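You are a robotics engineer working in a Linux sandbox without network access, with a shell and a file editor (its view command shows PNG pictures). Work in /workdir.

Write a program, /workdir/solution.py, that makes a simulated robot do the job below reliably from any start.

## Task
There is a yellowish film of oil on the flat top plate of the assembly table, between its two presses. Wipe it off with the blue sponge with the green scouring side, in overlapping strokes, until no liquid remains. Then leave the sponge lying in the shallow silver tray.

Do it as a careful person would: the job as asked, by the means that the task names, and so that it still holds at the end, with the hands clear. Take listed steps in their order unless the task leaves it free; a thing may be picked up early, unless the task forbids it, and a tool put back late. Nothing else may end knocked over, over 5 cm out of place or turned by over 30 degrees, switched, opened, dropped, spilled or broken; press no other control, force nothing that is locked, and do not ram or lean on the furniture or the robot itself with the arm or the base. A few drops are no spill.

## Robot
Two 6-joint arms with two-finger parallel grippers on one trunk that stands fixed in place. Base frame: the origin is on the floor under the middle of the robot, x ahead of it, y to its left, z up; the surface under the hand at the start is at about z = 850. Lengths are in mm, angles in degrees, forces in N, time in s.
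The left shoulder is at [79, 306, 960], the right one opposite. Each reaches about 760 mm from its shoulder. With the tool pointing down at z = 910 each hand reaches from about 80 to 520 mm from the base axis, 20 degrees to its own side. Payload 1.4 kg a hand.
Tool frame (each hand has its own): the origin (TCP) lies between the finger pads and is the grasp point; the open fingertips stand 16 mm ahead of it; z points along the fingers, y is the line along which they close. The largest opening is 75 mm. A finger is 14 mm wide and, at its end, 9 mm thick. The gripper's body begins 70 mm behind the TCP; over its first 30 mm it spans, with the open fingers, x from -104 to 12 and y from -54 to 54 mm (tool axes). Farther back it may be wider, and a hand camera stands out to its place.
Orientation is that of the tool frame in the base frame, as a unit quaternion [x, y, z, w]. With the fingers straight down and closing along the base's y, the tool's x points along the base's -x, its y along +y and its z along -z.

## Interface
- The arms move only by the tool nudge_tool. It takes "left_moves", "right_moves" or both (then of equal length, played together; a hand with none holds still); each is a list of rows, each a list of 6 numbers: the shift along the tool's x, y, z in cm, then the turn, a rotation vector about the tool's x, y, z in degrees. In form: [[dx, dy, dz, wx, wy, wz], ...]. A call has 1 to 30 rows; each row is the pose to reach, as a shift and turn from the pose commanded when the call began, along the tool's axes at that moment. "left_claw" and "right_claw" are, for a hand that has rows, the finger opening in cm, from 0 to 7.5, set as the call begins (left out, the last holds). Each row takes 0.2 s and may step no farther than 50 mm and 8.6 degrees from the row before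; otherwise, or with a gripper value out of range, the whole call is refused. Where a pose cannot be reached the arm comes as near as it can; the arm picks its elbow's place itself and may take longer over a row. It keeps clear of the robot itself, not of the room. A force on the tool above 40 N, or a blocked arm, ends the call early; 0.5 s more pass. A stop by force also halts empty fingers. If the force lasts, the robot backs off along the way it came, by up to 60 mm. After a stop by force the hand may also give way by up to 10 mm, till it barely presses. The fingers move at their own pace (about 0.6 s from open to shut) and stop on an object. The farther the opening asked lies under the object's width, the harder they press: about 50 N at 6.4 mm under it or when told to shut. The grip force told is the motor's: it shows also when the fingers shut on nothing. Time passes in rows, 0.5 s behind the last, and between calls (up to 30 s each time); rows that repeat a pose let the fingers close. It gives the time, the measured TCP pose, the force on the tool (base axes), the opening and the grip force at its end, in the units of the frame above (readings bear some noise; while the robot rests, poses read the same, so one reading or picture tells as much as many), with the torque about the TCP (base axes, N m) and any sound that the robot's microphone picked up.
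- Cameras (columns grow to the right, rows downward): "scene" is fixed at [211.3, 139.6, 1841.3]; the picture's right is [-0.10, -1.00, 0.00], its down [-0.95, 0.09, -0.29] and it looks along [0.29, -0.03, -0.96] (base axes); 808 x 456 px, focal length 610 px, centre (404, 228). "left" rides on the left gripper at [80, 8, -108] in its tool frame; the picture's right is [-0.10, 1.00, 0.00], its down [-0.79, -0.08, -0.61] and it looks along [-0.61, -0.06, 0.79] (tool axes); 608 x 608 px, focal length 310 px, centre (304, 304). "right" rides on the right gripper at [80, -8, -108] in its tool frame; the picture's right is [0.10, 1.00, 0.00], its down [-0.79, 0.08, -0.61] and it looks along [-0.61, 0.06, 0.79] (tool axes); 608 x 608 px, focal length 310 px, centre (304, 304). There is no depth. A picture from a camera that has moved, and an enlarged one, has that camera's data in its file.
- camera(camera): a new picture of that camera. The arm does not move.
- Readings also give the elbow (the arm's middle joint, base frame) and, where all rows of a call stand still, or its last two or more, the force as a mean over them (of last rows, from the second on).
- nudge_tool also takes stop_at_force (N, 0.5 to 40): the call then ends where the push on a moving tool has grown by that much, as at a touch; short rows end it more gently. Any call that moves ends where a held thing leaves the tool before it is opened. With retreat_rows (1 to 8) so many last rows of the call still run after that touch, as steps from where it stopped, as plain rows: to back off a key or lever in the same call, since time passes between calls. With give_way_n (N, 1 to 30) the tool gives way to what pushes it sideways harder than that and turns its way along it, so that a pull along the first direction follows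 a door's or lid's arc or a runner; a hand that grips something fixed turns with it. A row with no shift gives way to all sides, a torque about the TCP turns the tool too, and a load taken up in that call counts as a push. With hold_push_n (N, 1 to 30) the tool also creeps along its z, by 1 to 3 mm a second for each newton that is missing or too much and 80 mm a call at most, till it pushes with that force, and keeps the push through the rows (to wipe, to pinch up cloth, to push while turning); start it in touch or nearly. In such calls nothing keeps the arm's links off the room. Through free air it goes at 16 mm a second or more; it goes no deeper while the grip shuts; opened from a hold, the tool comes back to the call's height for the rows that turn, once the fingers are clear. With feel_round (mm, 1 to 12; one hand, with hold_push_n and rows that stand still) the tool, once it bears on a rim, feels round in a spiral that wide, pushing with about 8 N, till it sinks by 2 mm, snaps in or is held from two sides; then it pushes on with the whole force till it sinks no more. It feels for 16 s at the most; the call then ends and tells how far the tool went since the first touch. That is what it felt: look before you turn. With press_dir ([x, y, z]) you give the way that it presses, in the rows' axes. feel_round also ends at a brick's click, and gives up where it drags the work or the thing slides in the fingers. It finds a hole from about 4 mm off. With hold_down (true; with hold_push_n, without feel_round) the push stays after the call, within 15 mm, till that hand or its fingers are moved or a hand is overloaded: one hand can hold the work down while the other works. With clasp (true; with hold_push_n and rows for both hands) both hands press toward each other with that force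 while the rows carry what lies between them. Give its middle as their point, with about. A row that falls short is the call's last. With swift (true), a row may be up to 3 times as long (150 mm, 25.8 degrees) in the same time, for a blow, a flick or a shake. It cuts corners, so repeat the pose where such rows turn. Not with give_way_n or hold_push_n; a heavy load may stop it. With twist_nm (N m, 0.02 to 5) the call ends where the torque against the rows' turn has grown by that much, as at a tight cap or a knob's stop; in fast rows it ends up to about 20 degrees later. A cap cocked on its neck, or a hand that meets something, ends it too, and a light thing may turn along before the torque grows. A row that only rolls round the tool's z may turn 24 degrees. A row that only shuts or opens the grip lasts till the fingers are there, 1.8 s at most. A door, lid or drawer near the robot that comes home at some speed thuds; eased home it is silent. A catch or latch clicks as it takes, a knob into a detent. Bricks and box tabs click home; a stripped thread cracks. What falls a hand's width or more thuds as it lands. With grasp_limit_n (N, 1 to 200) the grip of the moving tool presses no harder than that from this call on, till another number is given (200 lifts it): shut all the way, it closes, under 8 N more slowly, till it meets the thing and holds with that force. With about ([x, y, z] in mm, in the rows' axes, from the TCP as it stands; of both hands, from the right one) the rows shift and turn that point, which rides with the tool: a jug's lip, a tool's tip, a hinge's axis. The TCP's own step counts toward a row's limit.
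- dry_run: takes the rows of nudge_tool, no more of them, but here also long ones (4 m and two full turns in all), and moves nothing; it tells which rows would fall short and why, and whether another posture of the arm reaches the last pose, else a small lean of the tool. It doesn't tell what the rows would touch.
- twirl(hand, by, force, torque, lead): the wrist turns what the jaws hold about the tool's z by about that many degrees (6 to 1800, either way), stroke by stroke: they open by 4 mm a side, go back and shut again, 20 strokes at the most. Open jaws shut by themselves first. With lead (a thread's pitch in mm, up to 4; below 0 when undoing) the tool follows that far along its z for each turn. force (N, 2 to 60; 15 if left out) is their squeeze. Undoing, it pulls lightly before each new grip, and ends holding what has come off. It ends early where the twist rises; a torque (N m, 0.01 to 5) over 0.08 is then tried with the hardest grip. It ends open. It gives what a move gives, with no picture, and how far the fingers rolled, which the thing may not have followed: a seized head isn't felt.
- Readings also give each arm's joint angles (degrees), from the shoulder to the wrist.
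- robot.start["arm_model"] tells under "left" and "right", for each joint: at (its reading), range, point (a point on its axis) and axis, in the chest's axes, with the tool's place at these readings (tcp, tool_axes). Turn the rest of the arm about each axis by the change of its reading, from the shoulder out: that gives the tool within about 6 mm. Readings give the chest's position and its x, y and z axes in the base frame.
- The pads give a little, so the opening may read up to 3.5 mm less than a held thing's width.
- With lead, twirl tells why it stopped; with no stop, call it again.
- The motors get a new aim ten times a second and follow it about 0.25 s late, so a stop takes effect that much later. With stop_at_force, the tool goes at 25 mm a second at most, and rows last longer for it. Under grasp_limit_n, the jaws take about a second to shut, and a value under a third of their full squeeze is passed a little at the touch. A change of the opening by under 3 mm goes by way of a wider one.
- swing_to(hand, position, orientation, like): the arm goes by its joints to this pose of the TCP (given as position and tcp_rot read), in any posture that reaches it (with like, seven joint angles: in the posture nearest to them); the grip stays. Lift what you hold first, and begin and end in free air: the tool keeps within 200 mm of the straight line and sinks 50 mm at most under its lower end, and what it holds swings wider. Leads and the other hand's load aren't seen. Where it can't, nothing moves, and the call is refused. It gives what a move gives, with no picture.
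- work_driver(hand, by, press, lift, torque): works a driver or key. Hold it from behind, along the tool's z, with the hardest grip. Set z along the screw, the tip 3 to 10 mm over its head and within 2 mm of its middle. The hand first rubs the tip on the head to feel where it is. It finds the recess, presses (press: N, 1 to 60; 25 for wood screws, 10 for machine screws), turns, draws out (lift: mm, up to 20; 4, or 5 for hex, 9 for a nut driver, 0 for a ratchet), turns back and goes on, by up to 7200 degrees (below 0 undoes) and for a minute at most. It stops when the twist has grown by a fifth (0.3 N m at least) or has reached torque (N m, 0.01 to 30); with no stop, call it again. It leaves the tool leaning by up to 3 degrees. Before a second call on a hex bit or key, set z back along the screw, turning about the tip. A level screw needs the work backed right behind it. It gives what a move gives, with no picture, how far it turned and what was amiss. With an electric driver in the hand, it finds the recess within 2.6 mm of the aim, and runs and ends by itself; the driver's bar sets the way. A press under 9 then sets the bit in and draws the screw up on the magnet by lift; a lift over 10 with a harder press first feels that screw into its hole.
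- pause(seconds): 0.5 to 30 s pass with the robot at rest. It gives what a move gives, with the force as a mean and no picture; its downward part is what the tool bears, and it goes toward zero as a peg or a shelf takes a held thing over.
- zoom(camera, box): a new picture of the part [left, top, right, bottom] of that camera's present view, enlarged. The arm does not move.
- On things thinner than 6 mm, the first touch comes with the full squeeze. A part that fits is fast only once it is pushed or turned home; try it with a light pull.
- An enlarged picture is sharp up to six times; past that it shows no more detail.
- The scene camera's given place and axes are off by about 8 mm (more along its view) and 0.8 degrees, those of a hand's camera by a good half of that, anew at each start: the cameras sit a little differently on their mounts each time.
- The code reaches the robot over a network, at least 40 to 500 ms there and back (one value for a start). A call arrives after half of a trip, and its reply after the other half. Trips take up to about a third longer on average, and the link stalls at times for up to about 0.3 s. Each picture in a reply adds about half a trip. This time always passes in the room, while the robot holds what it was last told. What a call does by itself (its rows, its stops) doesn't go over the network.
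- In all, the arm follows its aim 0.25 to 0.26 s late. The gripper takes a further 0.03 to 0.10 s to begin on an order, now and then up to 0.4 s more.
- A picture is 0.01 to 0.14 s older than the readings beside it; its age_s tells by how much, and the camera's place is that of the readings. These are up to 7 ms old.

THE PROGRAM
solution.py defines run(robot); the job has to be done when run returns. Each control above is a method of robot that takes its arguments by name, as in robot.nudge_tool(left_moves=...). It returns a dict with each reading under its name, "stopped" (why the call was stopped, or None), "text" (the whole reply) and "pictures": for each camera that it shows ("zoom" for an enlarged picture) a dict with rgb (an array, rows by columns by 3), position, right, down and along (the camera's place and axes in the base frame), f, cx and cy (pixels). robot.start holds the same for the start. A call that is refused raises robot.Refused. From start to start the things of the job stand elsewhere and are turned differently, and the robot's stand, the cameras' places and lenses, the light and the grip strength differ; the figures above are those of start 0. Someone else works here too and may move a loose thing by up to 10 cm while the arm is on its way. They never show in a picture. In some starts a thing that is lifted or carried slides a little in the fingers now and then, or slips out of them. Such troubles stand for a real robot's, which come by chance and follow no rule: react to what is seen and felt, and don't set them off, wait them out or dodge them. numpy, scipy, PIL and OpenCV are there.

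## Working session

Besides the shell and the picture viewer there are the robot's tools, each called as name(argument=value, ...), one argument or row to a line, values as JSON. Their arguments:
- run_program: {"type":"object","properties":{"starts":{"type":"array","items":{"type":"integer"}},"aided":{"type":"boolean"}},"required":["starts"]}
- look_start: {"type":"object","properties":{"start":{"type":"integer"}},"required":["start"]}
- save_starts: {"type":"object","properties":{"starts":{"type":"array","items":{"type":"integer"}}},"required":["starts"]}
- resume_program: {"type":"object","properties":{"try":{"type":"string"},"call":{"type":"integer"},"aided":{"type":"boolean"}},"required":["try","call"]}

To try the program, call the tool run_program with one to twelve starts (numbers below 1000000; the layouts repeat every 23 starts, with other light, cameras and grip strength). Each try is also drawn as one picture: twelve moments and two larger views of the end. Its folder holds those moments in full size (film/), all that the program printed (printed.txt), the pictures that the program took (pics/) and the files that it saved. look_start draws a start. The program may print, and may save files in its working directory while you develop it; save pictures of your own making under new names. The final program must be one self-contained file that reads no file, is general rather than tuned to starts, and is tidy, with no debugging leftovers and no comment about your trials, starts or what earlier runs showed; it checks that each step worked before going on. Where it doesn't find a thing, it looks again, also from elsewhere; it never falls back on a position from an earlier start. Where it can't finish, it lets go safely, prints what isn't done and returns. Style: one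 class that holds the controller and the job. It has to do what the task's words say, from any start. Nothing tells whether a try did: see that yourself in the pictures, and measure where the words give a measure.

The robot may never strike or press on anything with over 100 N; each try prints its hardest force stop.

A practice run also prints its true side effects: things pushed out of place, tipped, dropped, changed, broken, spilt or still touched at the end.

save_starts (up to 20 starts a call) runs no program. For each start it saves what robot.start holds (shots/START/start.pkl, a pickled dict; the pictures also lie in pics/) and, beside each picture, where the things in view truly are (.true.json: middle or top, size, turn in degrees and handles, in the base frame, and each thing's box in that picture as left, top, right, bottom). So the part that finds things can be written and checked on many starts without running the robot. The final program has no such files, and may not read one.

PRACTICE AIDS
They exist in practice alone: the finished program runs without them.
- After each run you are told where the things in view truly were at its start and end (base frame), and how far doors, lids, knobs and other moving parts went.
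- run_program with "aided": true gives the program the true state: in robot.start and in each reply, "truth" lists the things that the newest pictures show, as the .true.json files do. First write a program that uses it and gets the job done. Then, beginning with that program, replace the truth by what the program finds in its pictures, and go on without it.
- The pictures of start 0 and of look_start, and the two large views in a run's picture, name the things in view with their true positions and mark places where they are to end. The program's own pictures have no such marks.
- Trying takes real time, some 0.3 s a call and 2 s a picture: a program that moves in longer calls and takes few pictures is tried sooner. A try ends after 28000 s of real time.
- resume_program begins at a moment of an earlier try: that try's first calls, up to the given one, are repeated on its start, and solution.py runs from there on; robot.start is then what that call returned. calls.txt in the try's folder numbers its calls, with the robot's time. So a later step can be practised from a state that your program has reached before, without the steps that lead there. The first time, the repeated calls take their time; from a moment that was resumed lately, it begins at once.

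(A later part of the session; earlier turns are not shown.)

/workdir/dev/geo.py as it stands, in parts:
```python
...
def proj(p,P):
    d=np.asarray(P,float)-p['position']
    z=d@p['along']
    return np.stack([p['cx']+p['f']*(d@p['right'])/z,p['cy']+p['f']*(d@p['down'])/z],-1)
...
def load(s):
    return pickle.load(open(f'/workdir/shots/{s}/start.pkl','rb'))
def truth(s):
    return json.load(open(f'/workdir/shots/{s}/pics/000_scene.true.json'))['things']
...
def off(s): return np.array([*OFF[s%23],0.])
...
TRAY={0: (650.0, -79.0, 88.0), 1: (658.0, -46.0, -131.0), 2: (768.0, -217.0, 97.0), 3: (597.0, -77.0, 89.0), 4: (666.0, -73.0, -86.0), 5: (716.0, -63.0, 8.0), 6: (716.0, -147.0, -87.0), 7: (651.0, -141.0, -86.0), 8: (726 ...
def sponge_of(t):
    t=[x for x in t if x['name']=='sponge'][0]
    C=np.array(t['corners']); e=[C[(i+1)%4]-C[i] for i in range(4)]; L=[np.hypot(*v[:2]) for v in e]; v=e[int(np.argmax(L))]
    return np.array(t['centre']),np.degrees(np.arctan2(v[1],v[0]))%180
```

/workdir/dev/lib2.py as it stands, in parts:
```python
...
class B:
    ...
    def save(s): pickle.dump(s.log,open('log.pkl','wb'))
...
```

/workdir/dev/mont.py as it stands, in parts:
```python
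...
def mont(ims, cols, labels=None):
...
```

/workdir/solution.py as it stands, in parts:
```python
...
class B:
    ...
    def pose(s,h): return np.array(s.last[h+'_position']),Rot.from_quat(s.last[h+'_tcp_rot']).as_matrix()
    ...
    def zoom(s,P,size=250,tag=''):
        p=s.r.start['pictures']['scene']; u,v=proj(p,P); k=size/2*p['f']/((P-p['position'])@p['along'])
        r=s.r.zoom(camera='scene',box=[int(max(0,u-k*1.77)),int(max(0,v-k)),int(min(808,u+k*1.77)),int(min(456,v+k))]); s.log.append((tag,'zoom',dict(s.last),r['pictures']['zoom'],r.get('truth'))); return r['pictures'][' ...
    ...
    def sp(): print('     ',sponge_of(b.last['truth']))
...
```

View /workdir/dev/a.png

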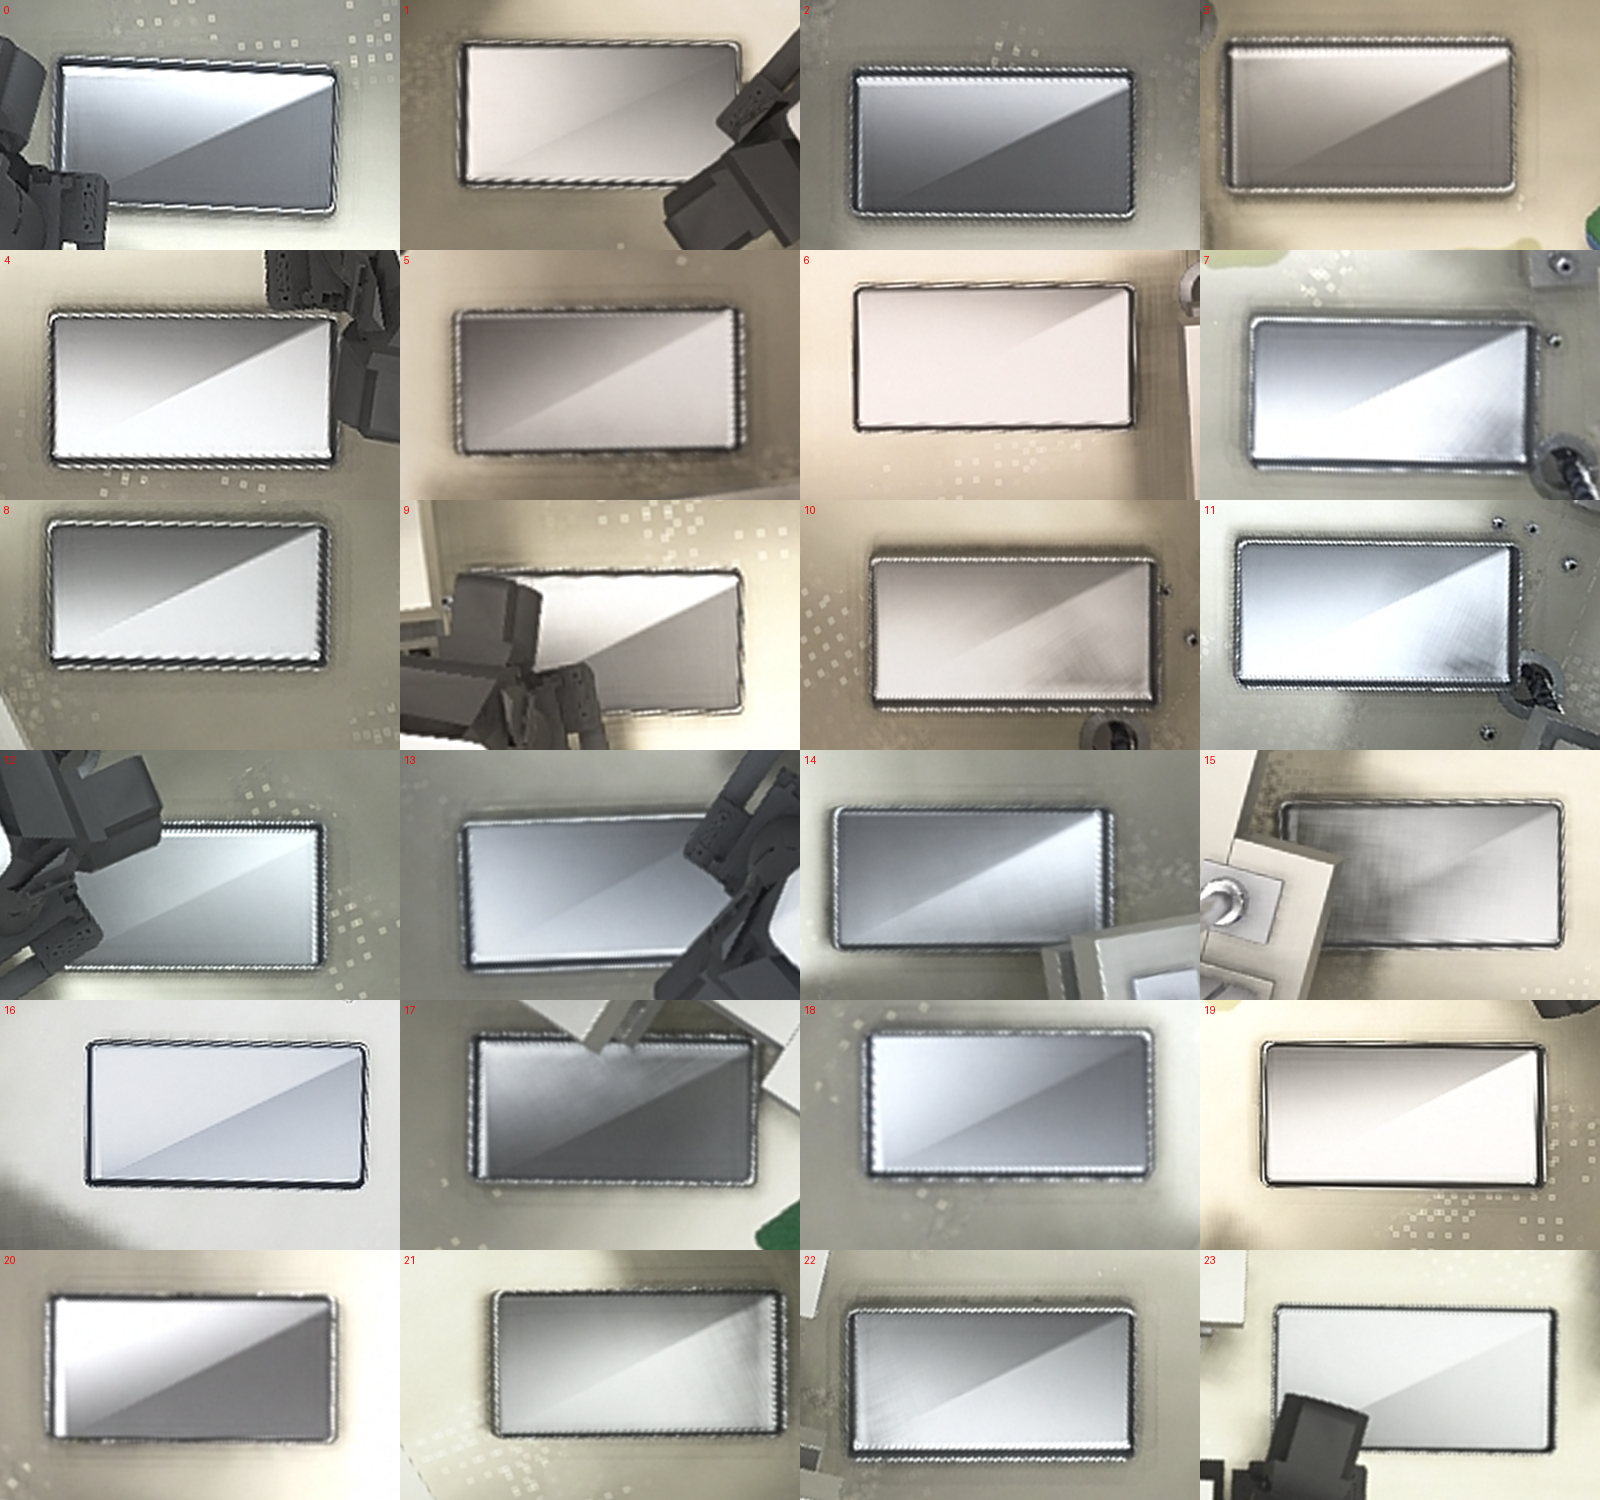

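```bash
cd /workdir/dev; python - <<'E'
from geo import *; from mont import mont
ims=[]
for run,idx in(('007_start0',[2,4,6,9]),('008_start0',[0,1]),('009_start12',[1,4])):
    log=pickle.load(open(f'../runs/{run}/log.pkl','rb'))
    for i in idx: ims.append(log[i][3]['rgb'][::-1,::-1][130:530,100:500].copy())
mont(ims,4).save('a.png')
E
```

```text
(no output)
```

View /workdir/dev/a.png

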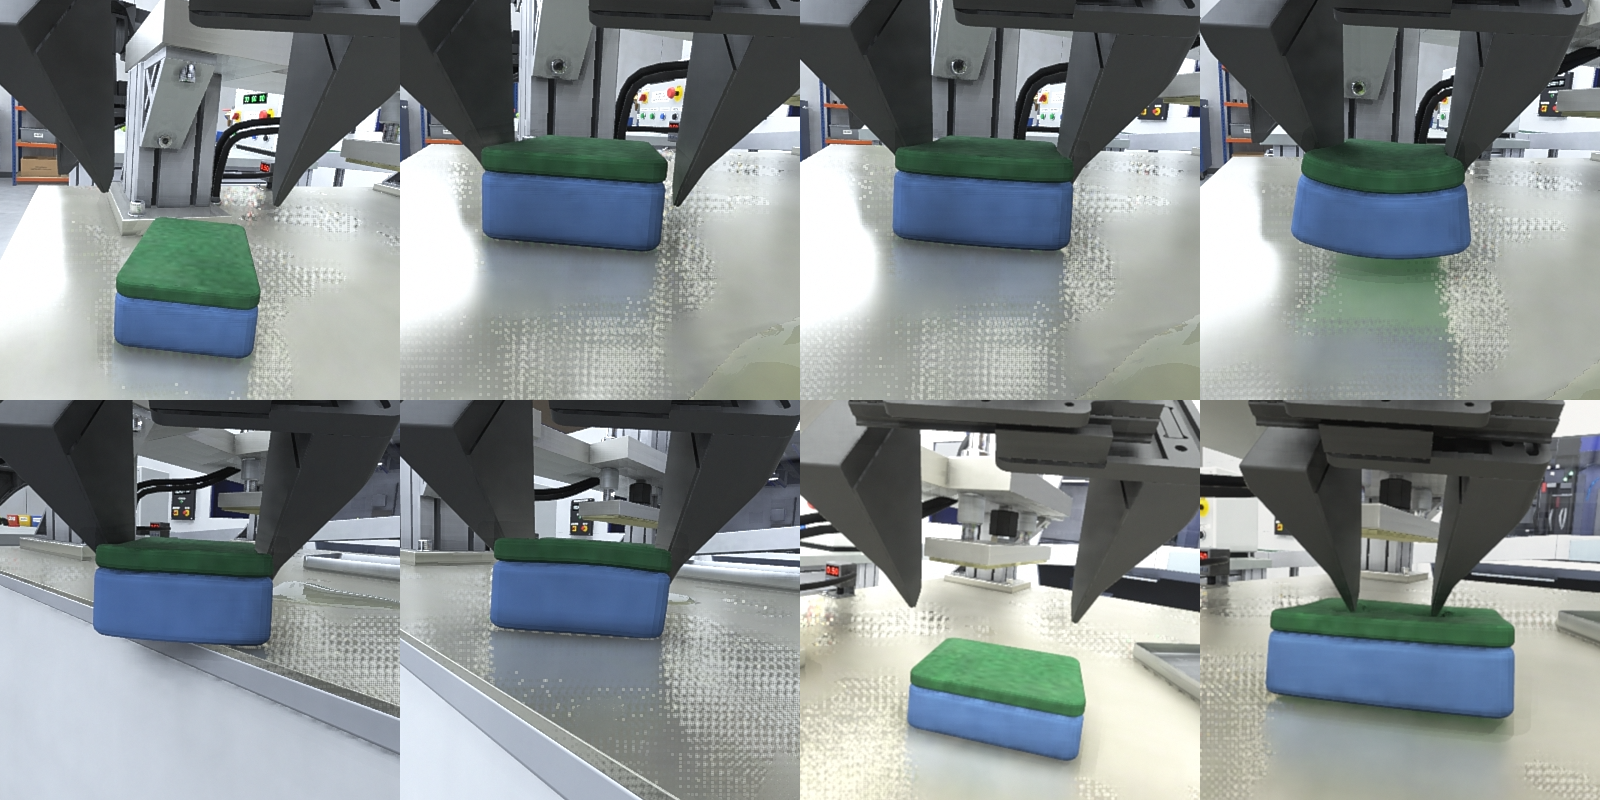

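```bash
mkdir -p /workdir/dev/parts; cd /workdir/dev; cat > parts/a_head.py <<'E'
"""Wipes the oil film off the assembly table with the sponge and leaves the sponge in the tray.

Lengths are in mm and angles in degrees. Things are located in the frame that the scene camera
reports; each hand is registered to that frame by its own camera's view of the sponge.
"""
import cv2
import numpy as np
from scipy import fft, ndimage
from scipy.optimize import least_squares
from scipy.spatial.transform import Rotation

HANDS = ("right", "left")
SIDE = {"right": -1, "left": 1}
UP = np.array([0.0, 0.0, 1.0])

# The assembly table. Its frame has the origin on the front edge, midway between the presses.
TABLE_Z = 850.0
TABLE_LEFT_EDGE = 436.0
PRESS_TOP_Z = 1036.0
PRESS_TOPS = [  # x from, x to, y from, y to
    (97, 197, 193, 361), (197, 571, 223, 361), (310, 555, 154, 223), (571, 670, 193, 361),
    (99, 206, -364, -194), (206, 581, -325, -235), (310, 535, -235, -178), (581, 683, -325, -151)]
FIXTURES = np.array([(*top, 1000, 1038) for top in PRESS_TOPS] + [
    (97, 197, 250, 370, 850, 1000), (97, 150, 205, 250, 930, 1000), (83, 198, 241, 398, 850, 872),
    (325, 555, 160, 280, 915, 1000), (333, 533, 175, 280, 1038, 1150),
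    (571, 670, 230, 370, 850, 1000),
    (83, 183, -370, -250, 850, 1000), (99, 206, -250, -215, 930, 1000),
    (58, 173, -383, -216, 850, 872),
    (320, 535, -325, -182, 915, 1000), (318, 533, -290, -205, 1038, 1150),
    (560, 683, -340, -170, 850, 1000),
    (296, 346, -260, -210, 850, 890), (45, 750, -900, -400, 850, 990)], float)

# The loose things, as half sizes.
SPONGE = np.array([47.5, 31.9, 15.0])
SPONGE_GREEN_FROM = 8.4
SPONGE_CORNER = 8.0
SPONGE_REST = 16.0
TRAY_RIM = np.array([113.5, 58.5])
TRAY_INSIDE = np.array([112.0, 57.0])
TRAY_RIM_Z = 866.0
TRAY_FLOOR_Z = 854.0

# The arms.
ARM_BASE = np.array([60.0, 300.0, 960.0])
SHOULDER, UPPER_ARM, FOREARM, WRIST_LINK, STRAIGHT_ELBOW = 20.0, 264.0, 252.1, 74.1, 13.77
WRIST_IN_TOOL = np.array([-44.0, 0.0, -166.3])
JOINT_LOW = np.array([-148.0, -88.0, 22.0, -88.0, 2.0, -118.0])
JOINT_HIGH = np.array([173.0, 118.0, 175.0, 88.0, 178.0, 118.0])
JOINT_STIFFNESS = np.radians([80e3, 80e3, 80e3, 10e3, 10e3, 10e3])  # N mm per degree
JOINT_LAG = np.array([0.28, 0.8, 0.75, 0.7, 0.5, 0.35])  # how far friction holds a joint back
JAWS_OPEN = 75.0
FINGER_BALLS = np.array(  # x, y of an open finger, z, radius
    [(0, 42, 8, 8), (-25, 50, -20, 12), (0, 62, -56, 14), (-45, 62, -56, 14), (-92, 62, -56, 14)],
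    float)
BODY_BALLS = np.array(
    [(92, 0, -124, 16), (45, 0, -124, 8), (-85, 0, -98, 16)]
    + [(x, y, -76, 14) for x in (0, -45, -92) for y in (-40, 0, 40)]
    + [(-44, 0, z, 31) for z in (-110, -140, -170)], float)
FINGERTIP = np.array([6.0, 38.9, 14.0])
FINGERTIP_OUTLINES = [  # in the right hand's picture: apex; rows under it with left and right edge
    ((220, 262), [(1, -2.1, 2.1), (3, -4, 4.5), (6, -6.4, 4.7), (15, -14, 5.5), (36, -32.2, 4.1)]),
    ((391, 277), [(1, -3, 3), (3, -4, 4.6), (6, -5, 6.8), (15, -7.8, 13.3), (36, -9.4, 29)])]
E
cat > parts/b_geo.py <<'E'


# ---------------------------------------------------------------- geometry and kinematics

def wrap(angle, period=360.0):
    return (angle + period / 2) % period - period / 2


def turn(points, angle):
    """Points (x, y) or (x, y, z) turned about the vertical."""
    points, angle = np.asarray(points, float), np.radians(angle)
    cos, sin = np.cos(angle), np.sin(angle)
    x, y = points[..., 0], points[..., 1]
    parts = [x * cos - y * sin, x * sin + y * cos] + [points[..., 2]] * (points.shape[-1] - 2 > 0) \
        if points.shape[-1] > 2 else [x * cos - y * sin, x * sin + y * cos]
    return np.stack(np.broadcast_arrays(*parts), -1)


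def from_frame(frame, points):
    """Points given in a level frame (x, y, yaw), in the frame that holds it."""
    frame = np.asarray(frame, float)
    points = turn(points, frame[..., 2])
    points[..., :2] += frame[..., :2]
    return points


def into_frame(frame, points):
    """Points as seen from a level frame (x, y, yaw)."""
    points = np.array(points, float)
    points[..., :2] -= frame[:2]
    return turn(points, -frame[2])


def attitude(angles):
    """Rotation matrices for (heading, lean to the side, pitch of the nose upward)."""
    angles = np.asarray(angles, float)
    flat = angles.reshape(-1, 3) * [1, 1, -1]
    return Rotation.from_euler("ZXY", flat, degrees=True).as_matrix().reshape(angles.shape + (3,))


def angles_of(rotation):
    flat = Rotation.from_matrix(rotation.reshape(-1, 3, 3)).as_euler("ZXY", degrees=True)
    return (flat * [1, 1, -1]).reshape(rotation.shape[:-1])


def tool_axes(pose):
    """The tool's axes at a pose (x, y, z, heading, lean, tilt); at no tilt it points down."""
    return attitude(pose[..., 3:]) * [-1, 1, -1]


def tool_pose(position, axes):
    return np.concatenate([position, angles_of(axes * [-1, 1, -1])], -1)


def dot(a, b):
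    return (a * b).sum(-1)


def solve_arm(hand, pose):
    """The joint angles for tool poses, and where shoulder, elbow and wrist then are."""
    side, axes = SIDE[hand], tool_axes(pose)
    base = ARM_BASE * [1, side, 1]
    hub = pose[..., :3] + axes @ WRIST_IN_TOOL
    swing = np.arctan2(hub[..., 1] - base[1], hub[..., 0] - base[0])
    out = np.stack([np.cos(swing), np.sin(swing), 0 * swing], -1)
    across = np.cross(UP, out)

    def pointing(angle):
        return np.sin(angle)[..., None] * out + np.cos(angle)[..., None] * UP

    x, z = axes[..., 0], axes[..., 2]
    pitch = np.arctan2(dot(z, out), z[..., 2]) % (2 * np.pi)
    motor = np.cross(pointing(pitch), across)
    shoulder, wrist = base + SHOULDER * out, hub - WRIST_LINK * pointing(pitch)
    ahead, above = dot(wrist - shoulder, out), wrist[..., 2] - base[2]
    cosine = (ahead ** 2 + above ** 2 - UPPER_ARM ** 2 - FOREARM ** 2) / (2 * UPPER_ARM * FOREARM)
    bend = np.arccos(np.clip(cosine, -1, 1))
    lift = np.arctan2(ahead, above) - np.arctan2(FOREARM * np.sin(bend),
                                                 UPPER_ARM + FOREARM * np.cos(bend))
    elbow = bend + np.radians(STRAIGHT_ELBOW) - 5 * np.maximum(cosine - 1, 0)
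    joints = np.degrees(np.stack([
        -side * swing, lift, elbow, pitch - lift - elbow,
        np.pi / 2 + side * np.arcsin(np.clip(dot(z, across), -1, 1)),
        side * np.arctan2(dot(np.cross(motor, x), z), -dot(motor, x))], -1))
    return joints, (shoulder, shoulder + UPPER_ARM * pointing(lift), wrist, hub, motor)


def place_tool(hand, joints):
    """The tool's position and axes at these joint angles."""
    side = SIDE[hand]
    swing, lift, elbow, flex, lean, roll = np.moveaxis(np.radians(joints), -1, 0)
    pitch, fore = lift + elbow + flex, lift + elbow - np.radians(STRAIGHT_ELBOW)
    links = ((UPPER_ARM, lift), (FOREARM, fore), (WRIST_LINK, pitch))
    ahead = SHOULDER + sum(length * np.sin(angle) for length, angle in links)
    above = sum(length * np.cos(angle) for length, angle in links)
    hub = ARM_BASE * [1, side, 1] + turn(np.stack([ahead, 0 * ahead, above], -1),
                                         np.degrees(-side * swing))
    axes = (Rotation.from_euler("ZYX", np.stack([-side * swing, pitch,
                                                 -side * (lean - np.pi / 2)], -1))
            * Rotation.from_rotvec(np.multiply.outer(-side * roll, UP))).as_matrix()
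    return hub - axes @ WRIST_IN_TOOL, axes


def arm_balls(hand, pose, jaws):
    """Joint angles, and the centres and radii of balls that cover the arm, fingertips first."""
    joints, (shoulder, elbow, wrist, hub, motor) = solve_arm(hand, pose)
    fingers = FINGER_BALLS - [0, (JAWS_OPEN - jaws) / 2, 0, 0]
    both = np.stack([fingers, fingers * [1, -1, 1, 1]], 1).reshape(-1, 4)
    tool = np.concatenate([both, BODY_BALLS])
    centres = pose[..., None, :3] + tool[:, :3] @ np.swapaxes(tool_axes(pose), -1, -2)
    links = [(hub + 45 * motor, 36), (hub + 75 * motor, 36), (wrist, 42),
             ((wrist + hub) / 2 + 35 * motor, 36), (elbow, 50)]
    links += [(elbow + part * (end - elbow), 38) for end in (wrist, shoulder)
              for part in (0.2, 0.4, 0.6, 0.8)]
    centres = np.concatenate([centres, np.stack([centre for centre, _ in links], -2)], -2)
    return joints, centres, np.append(tool[:, 3], [radius for _, radius in links])


def box_distance(points, boxes):
    """Distance from each point to the nearest box (from, to on each axis); negative inside."""
    points = np.asarray(points, np.float32)
    nearest = np.full(points.shape[:-1], np.inf, np.float32)
    for box in np.asarray(boxes, np.float32):
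        gaps = [np.maximum(low - points[..., axis], points[..., axis] - high)
                for axis, (low, high) in enumerate(box.reshape(-1, 2))]
        distance = np.sqrt(sum(np.maximum(gap, 0) ** 2 for gap in gaps))
        nearest = np.minimum(nearest, distance + np.minimum(np.maximum.reduce(gaps), 0))
    return nearest


def rectangle(half, step):
    """Points round a rectangle, and the direction of each one's normal."""
    points, normals = [], []
    for normal, (depth, length) in zip((0, 90, 180, 270), (half, half[::-1]) * 2):
        along = np.linspace(-length, length, max(2, int(2 * length / step) + 1))
        points.append(turn(np.stack([0 * along + depth, along], -1), normal))
        normals.append(0 * along + normal)
    return np.concatenate(points), np.concatenate(normals)


def sponge_outline():
    """Points round the sponge's rounded corners, seen from above."""
    arc = turn([SPONGE_CORNER, 0], np.linspace(0, 90, 5)) + SPONGE[:2] - SPONGE_CORNER
    return np.concatenate([arc * [x, y] for x in (-1, 1) for y in (-1, 1)])


def sponge_slab(bottom):
    """Points that span the sponge from this height, above its middle, to its top."""
    outline = sponge_outline()
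    inset = outline * (1 - 1 / SPONGE[:2])
    layers = ((inset, bottom), (outline, bottom + 1), (outline, SPONGE[2] - 1), (inset, SPONGE[2]))
    return np.concatenate([np.c_[ring, np.full(len(ring), z)] for ring, z in layers])
E
python - <<'E'
import re
s=open('/workdir/dev/parts/b_geo.py').read()
a=s.index('    parts = [x * cos'); b=s.index('    return np.stack(np.broadcast_arrays(*parts)')
s=s[:a]+'    parts = [x * cos - y * sin, x * sin + y * cos, *np.moveaxis(points[..., 2:], -1, 0)]\n'+s[b:]
open('/workdir/dev/parts/b_geo.py','w').write(s)
E
cat > parts/c_vis.py <<'E'


# ---------------------------------------------------------------- pictures

def project(picture, points):
    offset = np.asarray(points, float) - picture["position"]
    scale = picture["f"] / np.maximum(offset @ picture["along"], 1.0)
    return np.stack([picture["cx"] + scale * (offset @ picture["right"]),
                     picture["cy"] + scale * (offset @ picture["down"])], -1)


def grid(centre, half, step):
    """A square of points (x, y) about a centre; rows run along x."""
    line = np.arange(-half, half + step / 2, step)
    return np.stack(np.meshgrid(centre[0] + line, centre[1] + line, indexing="ij"), -1)


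def top_view(picture, image, cells, z):
    """An image taken by this camera, laid out on the cells of a level plane."""
    pixels = project(picture, np.dstack([cells, np.full(cells.shape[:2], z)])) - 0.5
    return cv2.remap(image.astype(np.float32), pixels.astype(np.float32), None, cv2.INTER_LINEAR)


def edge_field(picture, cells, z, seen, blur):
    """Edges in a level plane: their strength, turned by twice the direction of their normal."""
    grey = np.log(top_view(picture, picture["rgb"], cells, z).mean(-1) + 30)
    step = cells[1, 0, 0] - cells[0, 0, 0]
    slope = (cv2.Scharr(grey, -1, 0, 1) + 1j * cv2.Scharr(grey, -1, 1, 0)) / (32 * step)
    seen = cv2.erode(top_view(picture, seen, cells, z), np.ones((5, 5))) > 0.99
    return ndimage.gaussian_filter(slope ** 2 / (np.abs(slope) ** 2 + blur[1] ** 2) * seen, blur[0])


def correlate(field, cells, points, weights, yaw):
    """How well a pattern of weighted points, turned by yaw, fits the field about each cell."""
    step = cells[1, 0, 0] - cells[0, 0, 0]
    size = fft.next_fast_len(len(field))
    pattern = np.zeros((size, size), np.complex64)
    np.add.at(pattern, tuple(np.round(turn(points, yaw) / step).astype(int).T), weights)
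    product = fft.fft2(field.astype(np.complex64), (size, size)) * np.conj(fft.fft2(pattern))
    return fft.ifft2(product).real[:len(field), :len(field)]


def edge_fit(field, cells, outline, yaw):
    points, normals = outline
    return correlate(field, cells, points, np.exp(2j * np.radians(normals + yaw)), yaw) / len(points)


def best_fit(scores_at, cells, allowed, yaws):
    """The level frame (x, y, yaw) with the highest score, and that score."""
    best = (None, -np.inf)
    for yaw in yaws:
        scores = np.where(allowed, scores_at(yaw), -np.inf)
        cell = np.unravel_index(scores.argmax(), scores.shape)
        if scores[cell] > best[1]:
            best = (np.append(cells[cell], yaw), scores[cell])
    return best


def sponge_colours(rgb):
    """Masks of the scouring side's green and of the foam's blue."""
    red, green, blue = np.moveaxis(cv2.GaussianBlur(rgb.astype(np.float32), (0, 0), 0.8) + 4, -1, 0)
    return ((np.maximum(red, 0.85 * blue) < 0.83 * green) & (green > blue) & (green > 1.25 * red),
            (red < 0.67 * blue) & (blue >= green))


def find_table(picture):
    """The table's frame, from the outlines of its plate and of the presses' tops."""
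    middle = np.array([350.0, 0.0])
    cells, seen = grid((700, 0), 690, 3), np.ones(picture["rgb"].shape[:2])
    tops = [rectangle(np.array([x1 - x0, y1 - y0]) / 2, 4) for x0, x1, y0, y1 in PRESS_TOPS]
    centres = np.reshape(PRESS_TOPS, (-1, 2, 2)).mean(-1) - middle
    presses = (np.concatenate([points + centre for (points, _), centre in zip(tops, centres)]),
               np.concatenate([normals for _, normals in tops]))
    front = [(0, y) for y in np.arange(-400, TABLE_LEFT_EDGE, 4)]
    left = [(x, TABLE_LEFT_EDGE) for x in np.arange(0, 400, 4)]
    plate = (np.array(front + left) - middle, np.repeat([0, 90], [len(front), len(left)]))
    high, low = (edge_field(picture, cells, z, seen, (1.3, 0.01)) for z in (PRESS_TOP_Z, TABLE_Z))
    frame, score = best_fit(
        lambda yaw: edge_fit(high, cells, presses, yaw) + 0.3 * edge_fit(low, cells, plate, yaw),
        cells, np.abs(cells - (700, 0)).max(-1) < 280, np.arange(-10, 10.1, 0.5))
    return np.append(from_frame(frame, -middle), frame[2]), score


def find_tray(picture, seen, centre, reach, step, yaws):
    """The tray's frame within reach of a point, from its rim; with the strength of the match."""
    cells = grid(centre, reach + 135, step)
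    field = edge_field(picture, cells, TRAY_RIM_Z, seen, (1.6 / step, 0.03))
    rim = rectangle(TRAY_RIM, step)
    return best_fit(lambda yaw: edge_fit(field, cells, rim, yaw), cells,
                    np.abs(cells - centre[:2]).max(-1) <= reach, yaws)


def find_sponge(picture, seen, centre, reach, step, yaws):
    """The sponge's frame within reach of a point, from its top; with the share of it seen."""
    cells, z = grid(centre, reach + 70, step), TABLE_Z + SPONGE_REST + SPONGE[2] - 2
    green = top_view(picture, sponge_colours(picture["rgb"])[0], cells, z)
    field = green - (1 - green) * np.maximum(top_view(picture, seen, cells, z), 0.1)
    face = grid((0, 0), 48, step / 2).reshape(-1, 2)
    core = np.stack([SPONGE_CORNER - SPONGE[:2], SPONGE[:2] - SPONGE_CORNER], -1).reshape(1, 4)
    face = face[box_distance(face, core) <= SPONGE_CORNER]
    return best_fit(lambda yaw: correlate(field, cells, face, 1 / len(face), yaw), cells,
                    np.abs(cells - centre[:2]).max(-1) <= reach, yaws)
E
cat > mk.sh <<'E'
#!/bin/bash
cd /workdir/dev; cat parts/*.py > main.py
if [ "$1" = final ]; then cp main.py ../solution.py; fi
if [ "$1" = dbg ]; then cat main.py dbg.py > ../solution.py; fi
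E
chmod +x mk.sh; ./mk.sh
cat > t1.py <<'E'
import geo,time; from main import *
np.set_printoptions(precision=1,suppress=True,linewidth=170)
for s in (0,3,9):
    d=geo.load(s)
    for h in HANDS:
        P=tool_pose(np.array(d[h+'_position']),Rotation.from_quat(d[h+'_tcp_rot']).as_matrix()); q,_=solve_arm(h,P); print(P,q,d[h+'_joint angles'])
        P=P+[50,30,20,30,10,40]; q,_=solve_arm(h,P); print('   ',tool_pose(*place_tool(h,q))-P)
for s in range(52):
    p=geo.load(s)['pictures']['scene']; t=time.time(); f,sc=find_table(p); o=geo.off(s)[:2]+[350,-40]
    seen=np.ones((456,808)); c=from_frame(f,[260,0])
    tr,ts=find_tray(p,seen,c,260,3,np.arange(0,180,3.)); sp,ss=find_sponge(p,seen,c,290,3,np.arange(0,180,6.))
    T=np.array(geo.TRAY[s%23]); C,y=geo.sponge_of(geo.truth(s))
    print(s,f-[*o,0],'%.2f'%sc,'tray',np.r_[(tr-T)[:2],wrap(tr[2]-T[2],180)],'%.2f'%ts,'sponge',np.r_[sp[:2]-C[:2],wrap(sp[2]-y,180)],'%.2f'%ss,'%.1fs'%(time.time()-t))
E
python t1.py
```

```text
[ 486.  -189.1  881.2    0.8    0.8    1.4] [13.2 50.8 53.9 73.7 89.5 12.4] [13.2, 50.8, 0.0, 54.0, 73.7, 89.5, 12.4]
    [ 0. -0.  0.  0. -0. -0.]
[378.3 406.  886.6  -0.7  -0.6   0.1] [-16.5  25.9  94.   60.1  89.4 -17.2] [-16.5, 26.0, 0.0, 94.0, 60.1, 89.4, -17.2]
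    [ 0.  0. -0.  0.  0.  0.]
[ 294.  -377.   884.7    0.6   -0.2    0.5] [-15.3   7.2 119.   53.2  90.1 -15.9] [-15.4, 7.3, 0.0, 119.0, 53.2, 90.0, -16.0]
    [ 0. -0.  0.  0.  0.  0.]
[294.1 376.1 885.   -0.6  -0.2   0.5] [-15.4   7.3 118.9  53.4  89.7 -16. ] [-15.4, 7.2, 0.0, 119.0, 53.4, 89.7, -16.1]
    [-0.  0.  0.  0.  0.  0.]
[ 487.6 -187.7  882.     1.2    0.6    1.8] [13.4 50.9 53.5 73.7 89.8 12.3] [13.4, 50.8, 0.0, 53.7, 73.5, 89.8, 12.3]
    [ 0.  0. -0.  0.  0.  0.]
[329.2 394.3 973.5  -5.9  -7.6  -0.8] [-19.3  15.2  89.2  79.5  83.4 -25.5] [-19.3, 15.2, 0.0, 89.2, 79.5, 83.4, -25.5]
    [0. 0. 0. 0. 0. 0.]
0 [ -5.8 -14.2   2. ] 0.22 tray [-11.9  -1.1   2. ] 0.65 sponge [-7.9 -9.1  0.6] 0.87 1.4s
1 [-1.  4.  0.] 0.29 tray [-14.   2.   2.] 0.44 sponge [-3.   4.   0.4] 0.84 1.3s
2 [ -9.  -11.1   0.5] 0.37 tray [-19.   -7.8  -1. ] 0.64 sponge [-12.   -9.8   1.7] 0.90 1.3s
3 [-99.  -12.9  -0.5] 0.25 tray [  2.  -20.2  -2. ] 0.61 sponge [  7.  -20.2   1.2] 0.94 1.3s
4 [ 5. 13.  0.] 0.25 tray [ 5. 11.  2.] 0.63 sponge [ 9.   9.  -0.9] 0.93 1.4s
5 [ 2.   8.1 -0.5] 0.41 tray [-6.  -1.2 -2. ] 0.53 sponge [0.  3.8 0.9] 0.69 1.3s
6 [-12.    6.1  -0.5] 0.34 tray [-15.    4.8   0. ] 0.65 sponge [-12.    2.8  -1.2] 0.77 1.3s
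7 [-95.    9.9   0.5] 0.26 tray [11.  15.2  2. ] 0.58 sponge [11.   4.2  2.2] 0.90 1.4s
8 [-22.  -1.   0.] 0.34 tray [-37.   1.   1.] 0.58 sponge [-21.   -6.   -0.2] 0.84 1.7s
9 [-4.  4.  0.] 0.24 tray [-16.  -2.  -1.] 0.38 sponge [-4.  -5.  -5.1] 0.64 1.6s
10 [-2. -2.  0.] 0.22 tray [-3. -7. -1.] 0.66 sponge [-2.  -9.  -2.5] 0.51 1.5s
11 [ 2. 21.  0.] 0.30 tray [-7. 25.  1.] 0.69 sponge [ 1.  17.  -0.3] 0.86 1.9s
12 [-15.   4.   0.] 0.33 tray [-29.   4.   2.] 0.43 sponge [-19.    2.   -2.8] 0.86 1.5s
13 [11.1 -1.9 -1. ] 0.28 tray [  5.  -15.4  -1. ] 0.50 sponge [14.   0.6  0.6] 0.89 1.8s
14 [-14.   11.1  -0.5] 0.21 tray [-29.   -6.2  -3. ] 0.48 sponge [-14.   -1.2   2.8] 0.83 2.1s
15 [ -3. -12.   0.] 0.28 tray [-10. -17.   0.] 0.44 sponge [ -4.  -18.    3.8] 0.86 1.5s
16 [-9. 17.  0.] 0.27 tray [-14.  18.   2.] 0.68 sponge [-10.   14.   -2.6] 0.89 1.3s
17 [ 0.  14.9  0.5] 0.31 tray [-12.   15.2   0. ] 0.54 sponge [ 1.  14.2 -2.9] 0.84 1.3s
18 [-8. 18.  0.] 0.29 tray [-17.  18.   0.] 0.59 sponge [-9.  13.  -3.7] 0.88 1.3s
19 [-6. -8.  0.] 0.25 tray [-7. -5. -1.] 0.73 sponge [  0.  -10.   -0.9] 0.78 1.3s
20 [ 8.  -0.1  0.5] 0.30 tray [ 2.   3.2 -1. ] 0.63 sponge [ 8.   0.2 -1.3] 0.87 1.3s
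21 [  9.1 -17.9  -1. ] 0.26 tray [  5.  -25.4  -1. ] 0.65 sponge [  7.  -29.4  -1.6] 0.15 1.4s
22 [-83.   14.1  -0.5] 0.21 tray [3.  2.8 1. ] 0.65 sponge [ 8.   6.8 -0.9] 0.91 1.4s
23 [0.  6.9 0.5] 0.26 tray [-3.  10.2  2. ] 0.63 sponge [-2.   8.2  0.6] 0.91 1.5s
24 [-1.  -8.1  0.5] 0.28 tray [-5.  -4.8 -1. ] 0.73 sponge [-3.  -8.8  0.4] 0.93 1.5s
25 [-3.  7.  0.] 0.29 tray [-13.  11.  -1.] 0.59 sponge [-6.   6.   1.7] 0.75 1.5s
26 [ -9.  -10.1   0.5] 0.25 tray [-13.   -6.8   1. ] 0.64 sponge [-11.   -9.8   1.2] 0.85 1.6s
27 [-10.    6.9   0.5] 0.30 tray [-19.   16.2   2. ] 0.66 sponge [-12.    8.2  -0.9] 0.80 1.6s
28 [ 5. -4.  0.] 0.24 tray [-3. -5. -2.] 0.54 sponge [ 0.  -6.   0.9] 0.86 2.1s
29 [-6.  3.  0.] 0.31 tray [-6. -2.  0.] 0.72 sponge [-6.  -4.  -1.2] 0.95 1.6s
30 [-113.   31.    0.] 0.24 tray [-10.  31.   2.] 0.59 sponge [-7.  23.   2.2] 0.92 1.6s
31 [ 2. -4.  0.] 0.40 tray [-10.   1.   1.] 0.59 sponge [ 0.  -3.  -0.2] 0.81 1.4s
32 [ 2. -5.  0.] 0.31 tray [-4. -2.  2.] 0.45 sponge [ 2.  -5.   0.9] 0.80 1.4s
33 [ 1.  -8.1  0.5] 0.23 tray [-3.   1.2  2. ] 0.68 sponge [ 1.  -6.8  3.5] 0.63 1.5s
34 [ 8.  -6.1  0.5] 0.25 tray [2.  3.2 1. ] 0.62 sponge [ 7.  -7.8 -0.3] 0.91 1.6s
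35 [-21.  -10.9  -0.5] 0.32 tray [-32.  -10.2  -1. ] 0.53 sponge [-22.  -15.2  -2.8] 0.93 1.5s
36 [5. 4. 0.] 0.24 tray [-1. 10. -1.] 0.56 sponge [5.  5.  0.6] 0.86 1.6s
37 [-2. -7.  0.] 0.28 tray [-11. -13.   0.] 0.47 sponge [ -2.  -11.    2.8] 0.90 1.4s
38 [15.   5.9  0.5] 0.28 tray [11.   0.2  0. ] 0.46 sponge [14.   2.2 -2.2] 0.93 1.4s
39 [3. 2. 0.] 0.31 tray [-2.  0. -1.] 0.64 sponge [ 5.  -1.  -2.6] 0.85 1.6s
40 [ 6. -9.  0.] 0.29 tray [  0. -14.   0.] 0.57 sponge [  4.  -12.   -2.9] 0.89 1.6s
41 [-11.  15.   0.] 0.24 tray [-20.  18.   0.] 0.63 sponge [-12.   13.    2.3] 0.93 1.4s
42 [-8.9  1.1 -1. ] 0.30 tray [-10.   -9.4  -1. ] 0.71 sponge [-9.  -5.4 -0.9] 0.61 1.6s
43 [  5. -12.   0.] 0.27 tray [ -1. -17.  -1.] 0.65 sponge [  8.  -14.   -1.3] 0.84 1.7s
44 [ 3.   6.1 -0.5] 0.41 tray [-10.    6.8  -1. ] 0.58 sponge [ 1.   2.8 -1.6] 0.84 1.6s
45 [-8.  11.1 -0.5] 0.28 tray [-15.    5.8   1. ] 0.60 sponge [-10.    3.8  -0.9] 0.85 1.6s
46 [-6. 10.  0.] 0.26 tray [-12.   8.   2.] 0.58 sponge [-5.   6.   0.6] 0.88 1.5s
47 [-1.  -2.1  0.5] 0.36 tray [-2.   1.2  2. ] 0.71 sponge [-3.  -2.8  0.4] 0.83 1.4s
48 [-12.    6.9   0.5] 0.36 tray [-22.   16.2  -1. ] 0.60 sponge [-12.    5.2   1.7] 0.68 1.5s
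49 [0.  4.9 0.5] 0.21 tray [-4.  11.2  1. ] 0.70 sponge [-2.  14.2  1.2] 0.95 1.8s
50 [-10.   -5.1   0.5] 0.28 tray [-16.    1.2   2. ] 0.56 sponge [-12.   -0.8  -0.9] 0.89 1.8s
51 [-10.  -1.   0.] 0.36 tray [-21.   1.   1.] 0.54 sponge [-12.   -3.    0.9] 0.74 1.5s
```

```bash
cd /workdir/dev; cat > t.py <<'E'
import pickle
def run(robot):
    p=robot.start['pictures']['scene']; T=[t for t in robot.start['truth'] if t['name']=='weighing tray' and 'top' in t]
    out=[]
    for P in [np.array(T[0]['top']) if T else np.array([680,-80,850.])]:
        u,v=project(p,P); k=150*p['f']/((P-p['position'])@p['along'])
        out.append(robot.zoom(camera='scene',box=[int(max(0,u-k*1.77)),int(max(0,v-k)),int(min(808,u+k*1.77)),int(min(456,v+k))])['pictures']['zoom'])
    pickle.dump(out,open('z.pkl','wb'))
E
cat main.py t.py > ../solution.py
```

```text
(no output)
```

run_program(
  starts=[2,3,8,14,16,22],
  aided=true,
)

```text
start 2: the program ran to its end; ended at 0 s after 1 calls; force stops 0; side effects: sponge was laid on the spill, not wiped over it; picture: runs/010_start2/film.png
truly, at the start (base frame, mm): sponge middle [502.0, -33.0, 866.0]; weighing tray top [768.0, -217.0, 854.0], turned 97.0 degrees; weighing tray middle [768.0, -217.0, 858.0], turned 97.0 degrees; right press ram middle [778.0, -436.0, 948.0], slid to 0.0 (shut 0.0, open 50.0)
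truly, at the end (base frame, mm): sponge middle [502.0, -33.0, 866.0]; weighing tray top [768.0, -217.0, 854.0], turned 97.0 degrees; weighing tray middle [768.0, -217.0, 858.0], turned 97.0 degrees; right press ram middle [778.0, -436.0, 948.0], slid to 0.0 (shut 0.0, open 50.0)
truly, parts that move: right press ram slides from 0 (shut) to 50 (open) mm: 0 at the start, 0 to 0 on the way, 0 at the end

start 3: the program ran to its end; ended at 0 s after 1 calls; force stops 0; side effects: sponge was laid on the spill, not wiped over it; picture: runs/010_start3/film.png
truly, at the start (base frame, mm): sponge middle [495.0, 147.0, 866.0]; weighing tray top [597.0, -77.0, 854.0], turned 89.0 degrees; left closing rod middle [648.0, -567.0, 981.0], turned to -0.0 degrees (shut 0.0, open 80.0); weighing tray middle [597.0, -77.0, 858.0], turned 89.0 degrees
truly, at the end (base frame, mm): sponge middle [495.0, 147.0, 866.0]; weighing tray top [597.0, -77.0, 854.0], turned 89.0 degrees; left closing rod middle [648.0, -567.0, 981.0], turned to -0.0 degrees (shut 0.0, open 80.0); weighing tray middle [597.0, -77.0, 858.0], turned 89.0 degrees
truly, parts that move: left closing rod turns from 0 (shut) to 80 (open) degrees: -0 at the start, -0 to -0 on the way, -0 at the end

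start 8: the program ran to its end; ended at 0 s after 1 calls; force stops 0; side effects: sponge was laid on the spill, not wiped over it; picture: runs/010_start8/film.png
truly, at the start (base frame, mm): sponge middle [457.0, 3.0, 866.0]; weighing tray top [726.0, -138.0, 854.0], turned -64.0 degrees; weighing tray middle [726.0, -138.0, 858.0], turned -64.0 degrees; right press ram middle [728.0, -386.0, 948.0], slid to 0.0 (shut 0.0, open 50.0)
truly, at the end (base frame, mm): sponge middle [457.0, 3.0, 866.0]; weighing tray top [726.0, -138.0, 854.0], turned -64.0 degrees; weighing tray middle [726.0, -138.0, 858.0], turned -64.0 degrees; right press ram middle [728.0, -386.0, 948.0], slid to 0.0 (shut 0.0, open 50.0)
truly, parts that move: right press ram slides from 0 (shut) to 50 (open) mm: 0 at the start, 0 to 0 on the way, 0 at the end

start 14: the program ran to its end; ended at 0 s after 1 calls; force stops 0; side effects: sponge was laid on the spill, not wiped over it; picture: runs/010_start14/film.png
truly, at the start (base frame, mm): sponge middle [513.0, 140.0, 866.0]; weighing tray top [721.0, 137.0, 854.0], turned 9.0 degrees; weighing tray middle [721.0, 137.0, 858.0], turned 9.0 degrees
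truly, at the end (base frame, mm): sponge middle [513.0, 140.0, 866.0]; weighing tray top [721.0, 137.0, 854.0], turned 9.0 degrees; weighing tray middle [721.0, 137.0, 858.0], turned 9.0 degrees

start 16: the program ran to its end; ended at 0 s after 1 calls; force stops 0; side effects: sponge was laid on the spill, not wiped over it; picture: runs/010_start16/film.png
truly, at the start (base frame, mm): sponge middle [467.0, 151.0, 866.0]; weighing tray top [712.0, 22.0, 854.0], turned 151.0 degrees; left closing rod middle [648.0, -567.0, 981.0], turned to -0.0 degrees (shut 0.0, open 80.0)
truly, at the end (base frame, mm): sponge middle [467.0, 151.0, 866.0]; weighing tray top [712.0, 22.0, 854.0], turned 151.0 degrees; left closing rod middle [648.0, -567.0, 981.0], turned to -0.0 degrees (shut 0.0, open 80.0)
truly, parts that move: left closing rod turns from 0 (shut) to 80 (open) degrees: -0 at the start, -0 to -0 on the way, -0 at the end

start 22: the program ran to its end; ended at 1 s after 1 calls; force stops 0; side effects: sponge was laid on the spill, not wiped over it; picture: runs/010_start22/film.png
truly, at the start (base frame, mm): sponge middle [494.0, 132.0, 866.0]; weighing tray top [707.0, 74.0, 854.0], turned -103.0 degrees
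truly, at the end (base frame, mm): sponge middle [494.0, 132.0, 866.0]; weighing tray top [707.0, 74.0, 854.0], turned -103.0 degrees
```

```bash
cd /workdir/dev; python - <<'E'
import geo,pickle; from main import *; from mont import mont
ims=[]
for s in (2,3,8,14,16,22):
    p=pickle.load(open(f'../runs/010_start{s}/z.pkl','rb'))[0]; T=np.array(geo.TRAY[s]); seen=np.ones((456,808))
    f,sc=find_tray(p,seen,T,45,1,T[2]+np.arange(-3,3.1,.5))
    im=cv2.resize(p['rgb'],None,fx=1.5,fy=1.5,interpolation=cv2.INTER_CUBIC)
    P=from_frame(f,rectangle(TRAY_RIM,12)[0]); 
    for u in project(p,np.c_[P,np.full(len(P),866)]): cv2.circle(im,tuple((u*1.5).astype(int)),1,(255,0,0),-1)
    ims.append(im[90:590,300:910]); print(s,f-T,sc,p['position'])
mont(ims,3).save('a.png')
E
```

```text
2 [-13.   -8.    0.5] 0.7306728 [ 327.9 -153.5 1891.4]
3 [  4.  -25.   -0.5] 0.77592474 [ 121.1  103.6 1808.7]
8 [-34.   -2.    0.5] 0.65915334 [ 161.4  -85.5 1845. ]
14 [-28.  -2.   1.] 0.5821105 [ 247.2  -14.1 1811. ]
16 [-16.   19.    0.5] 0.69054025 [ 637.9  241.8 1880.2]
22 [ 9.   7.  -0.5] 0.71830213 [ 211.4  128.8 1775.9]
```

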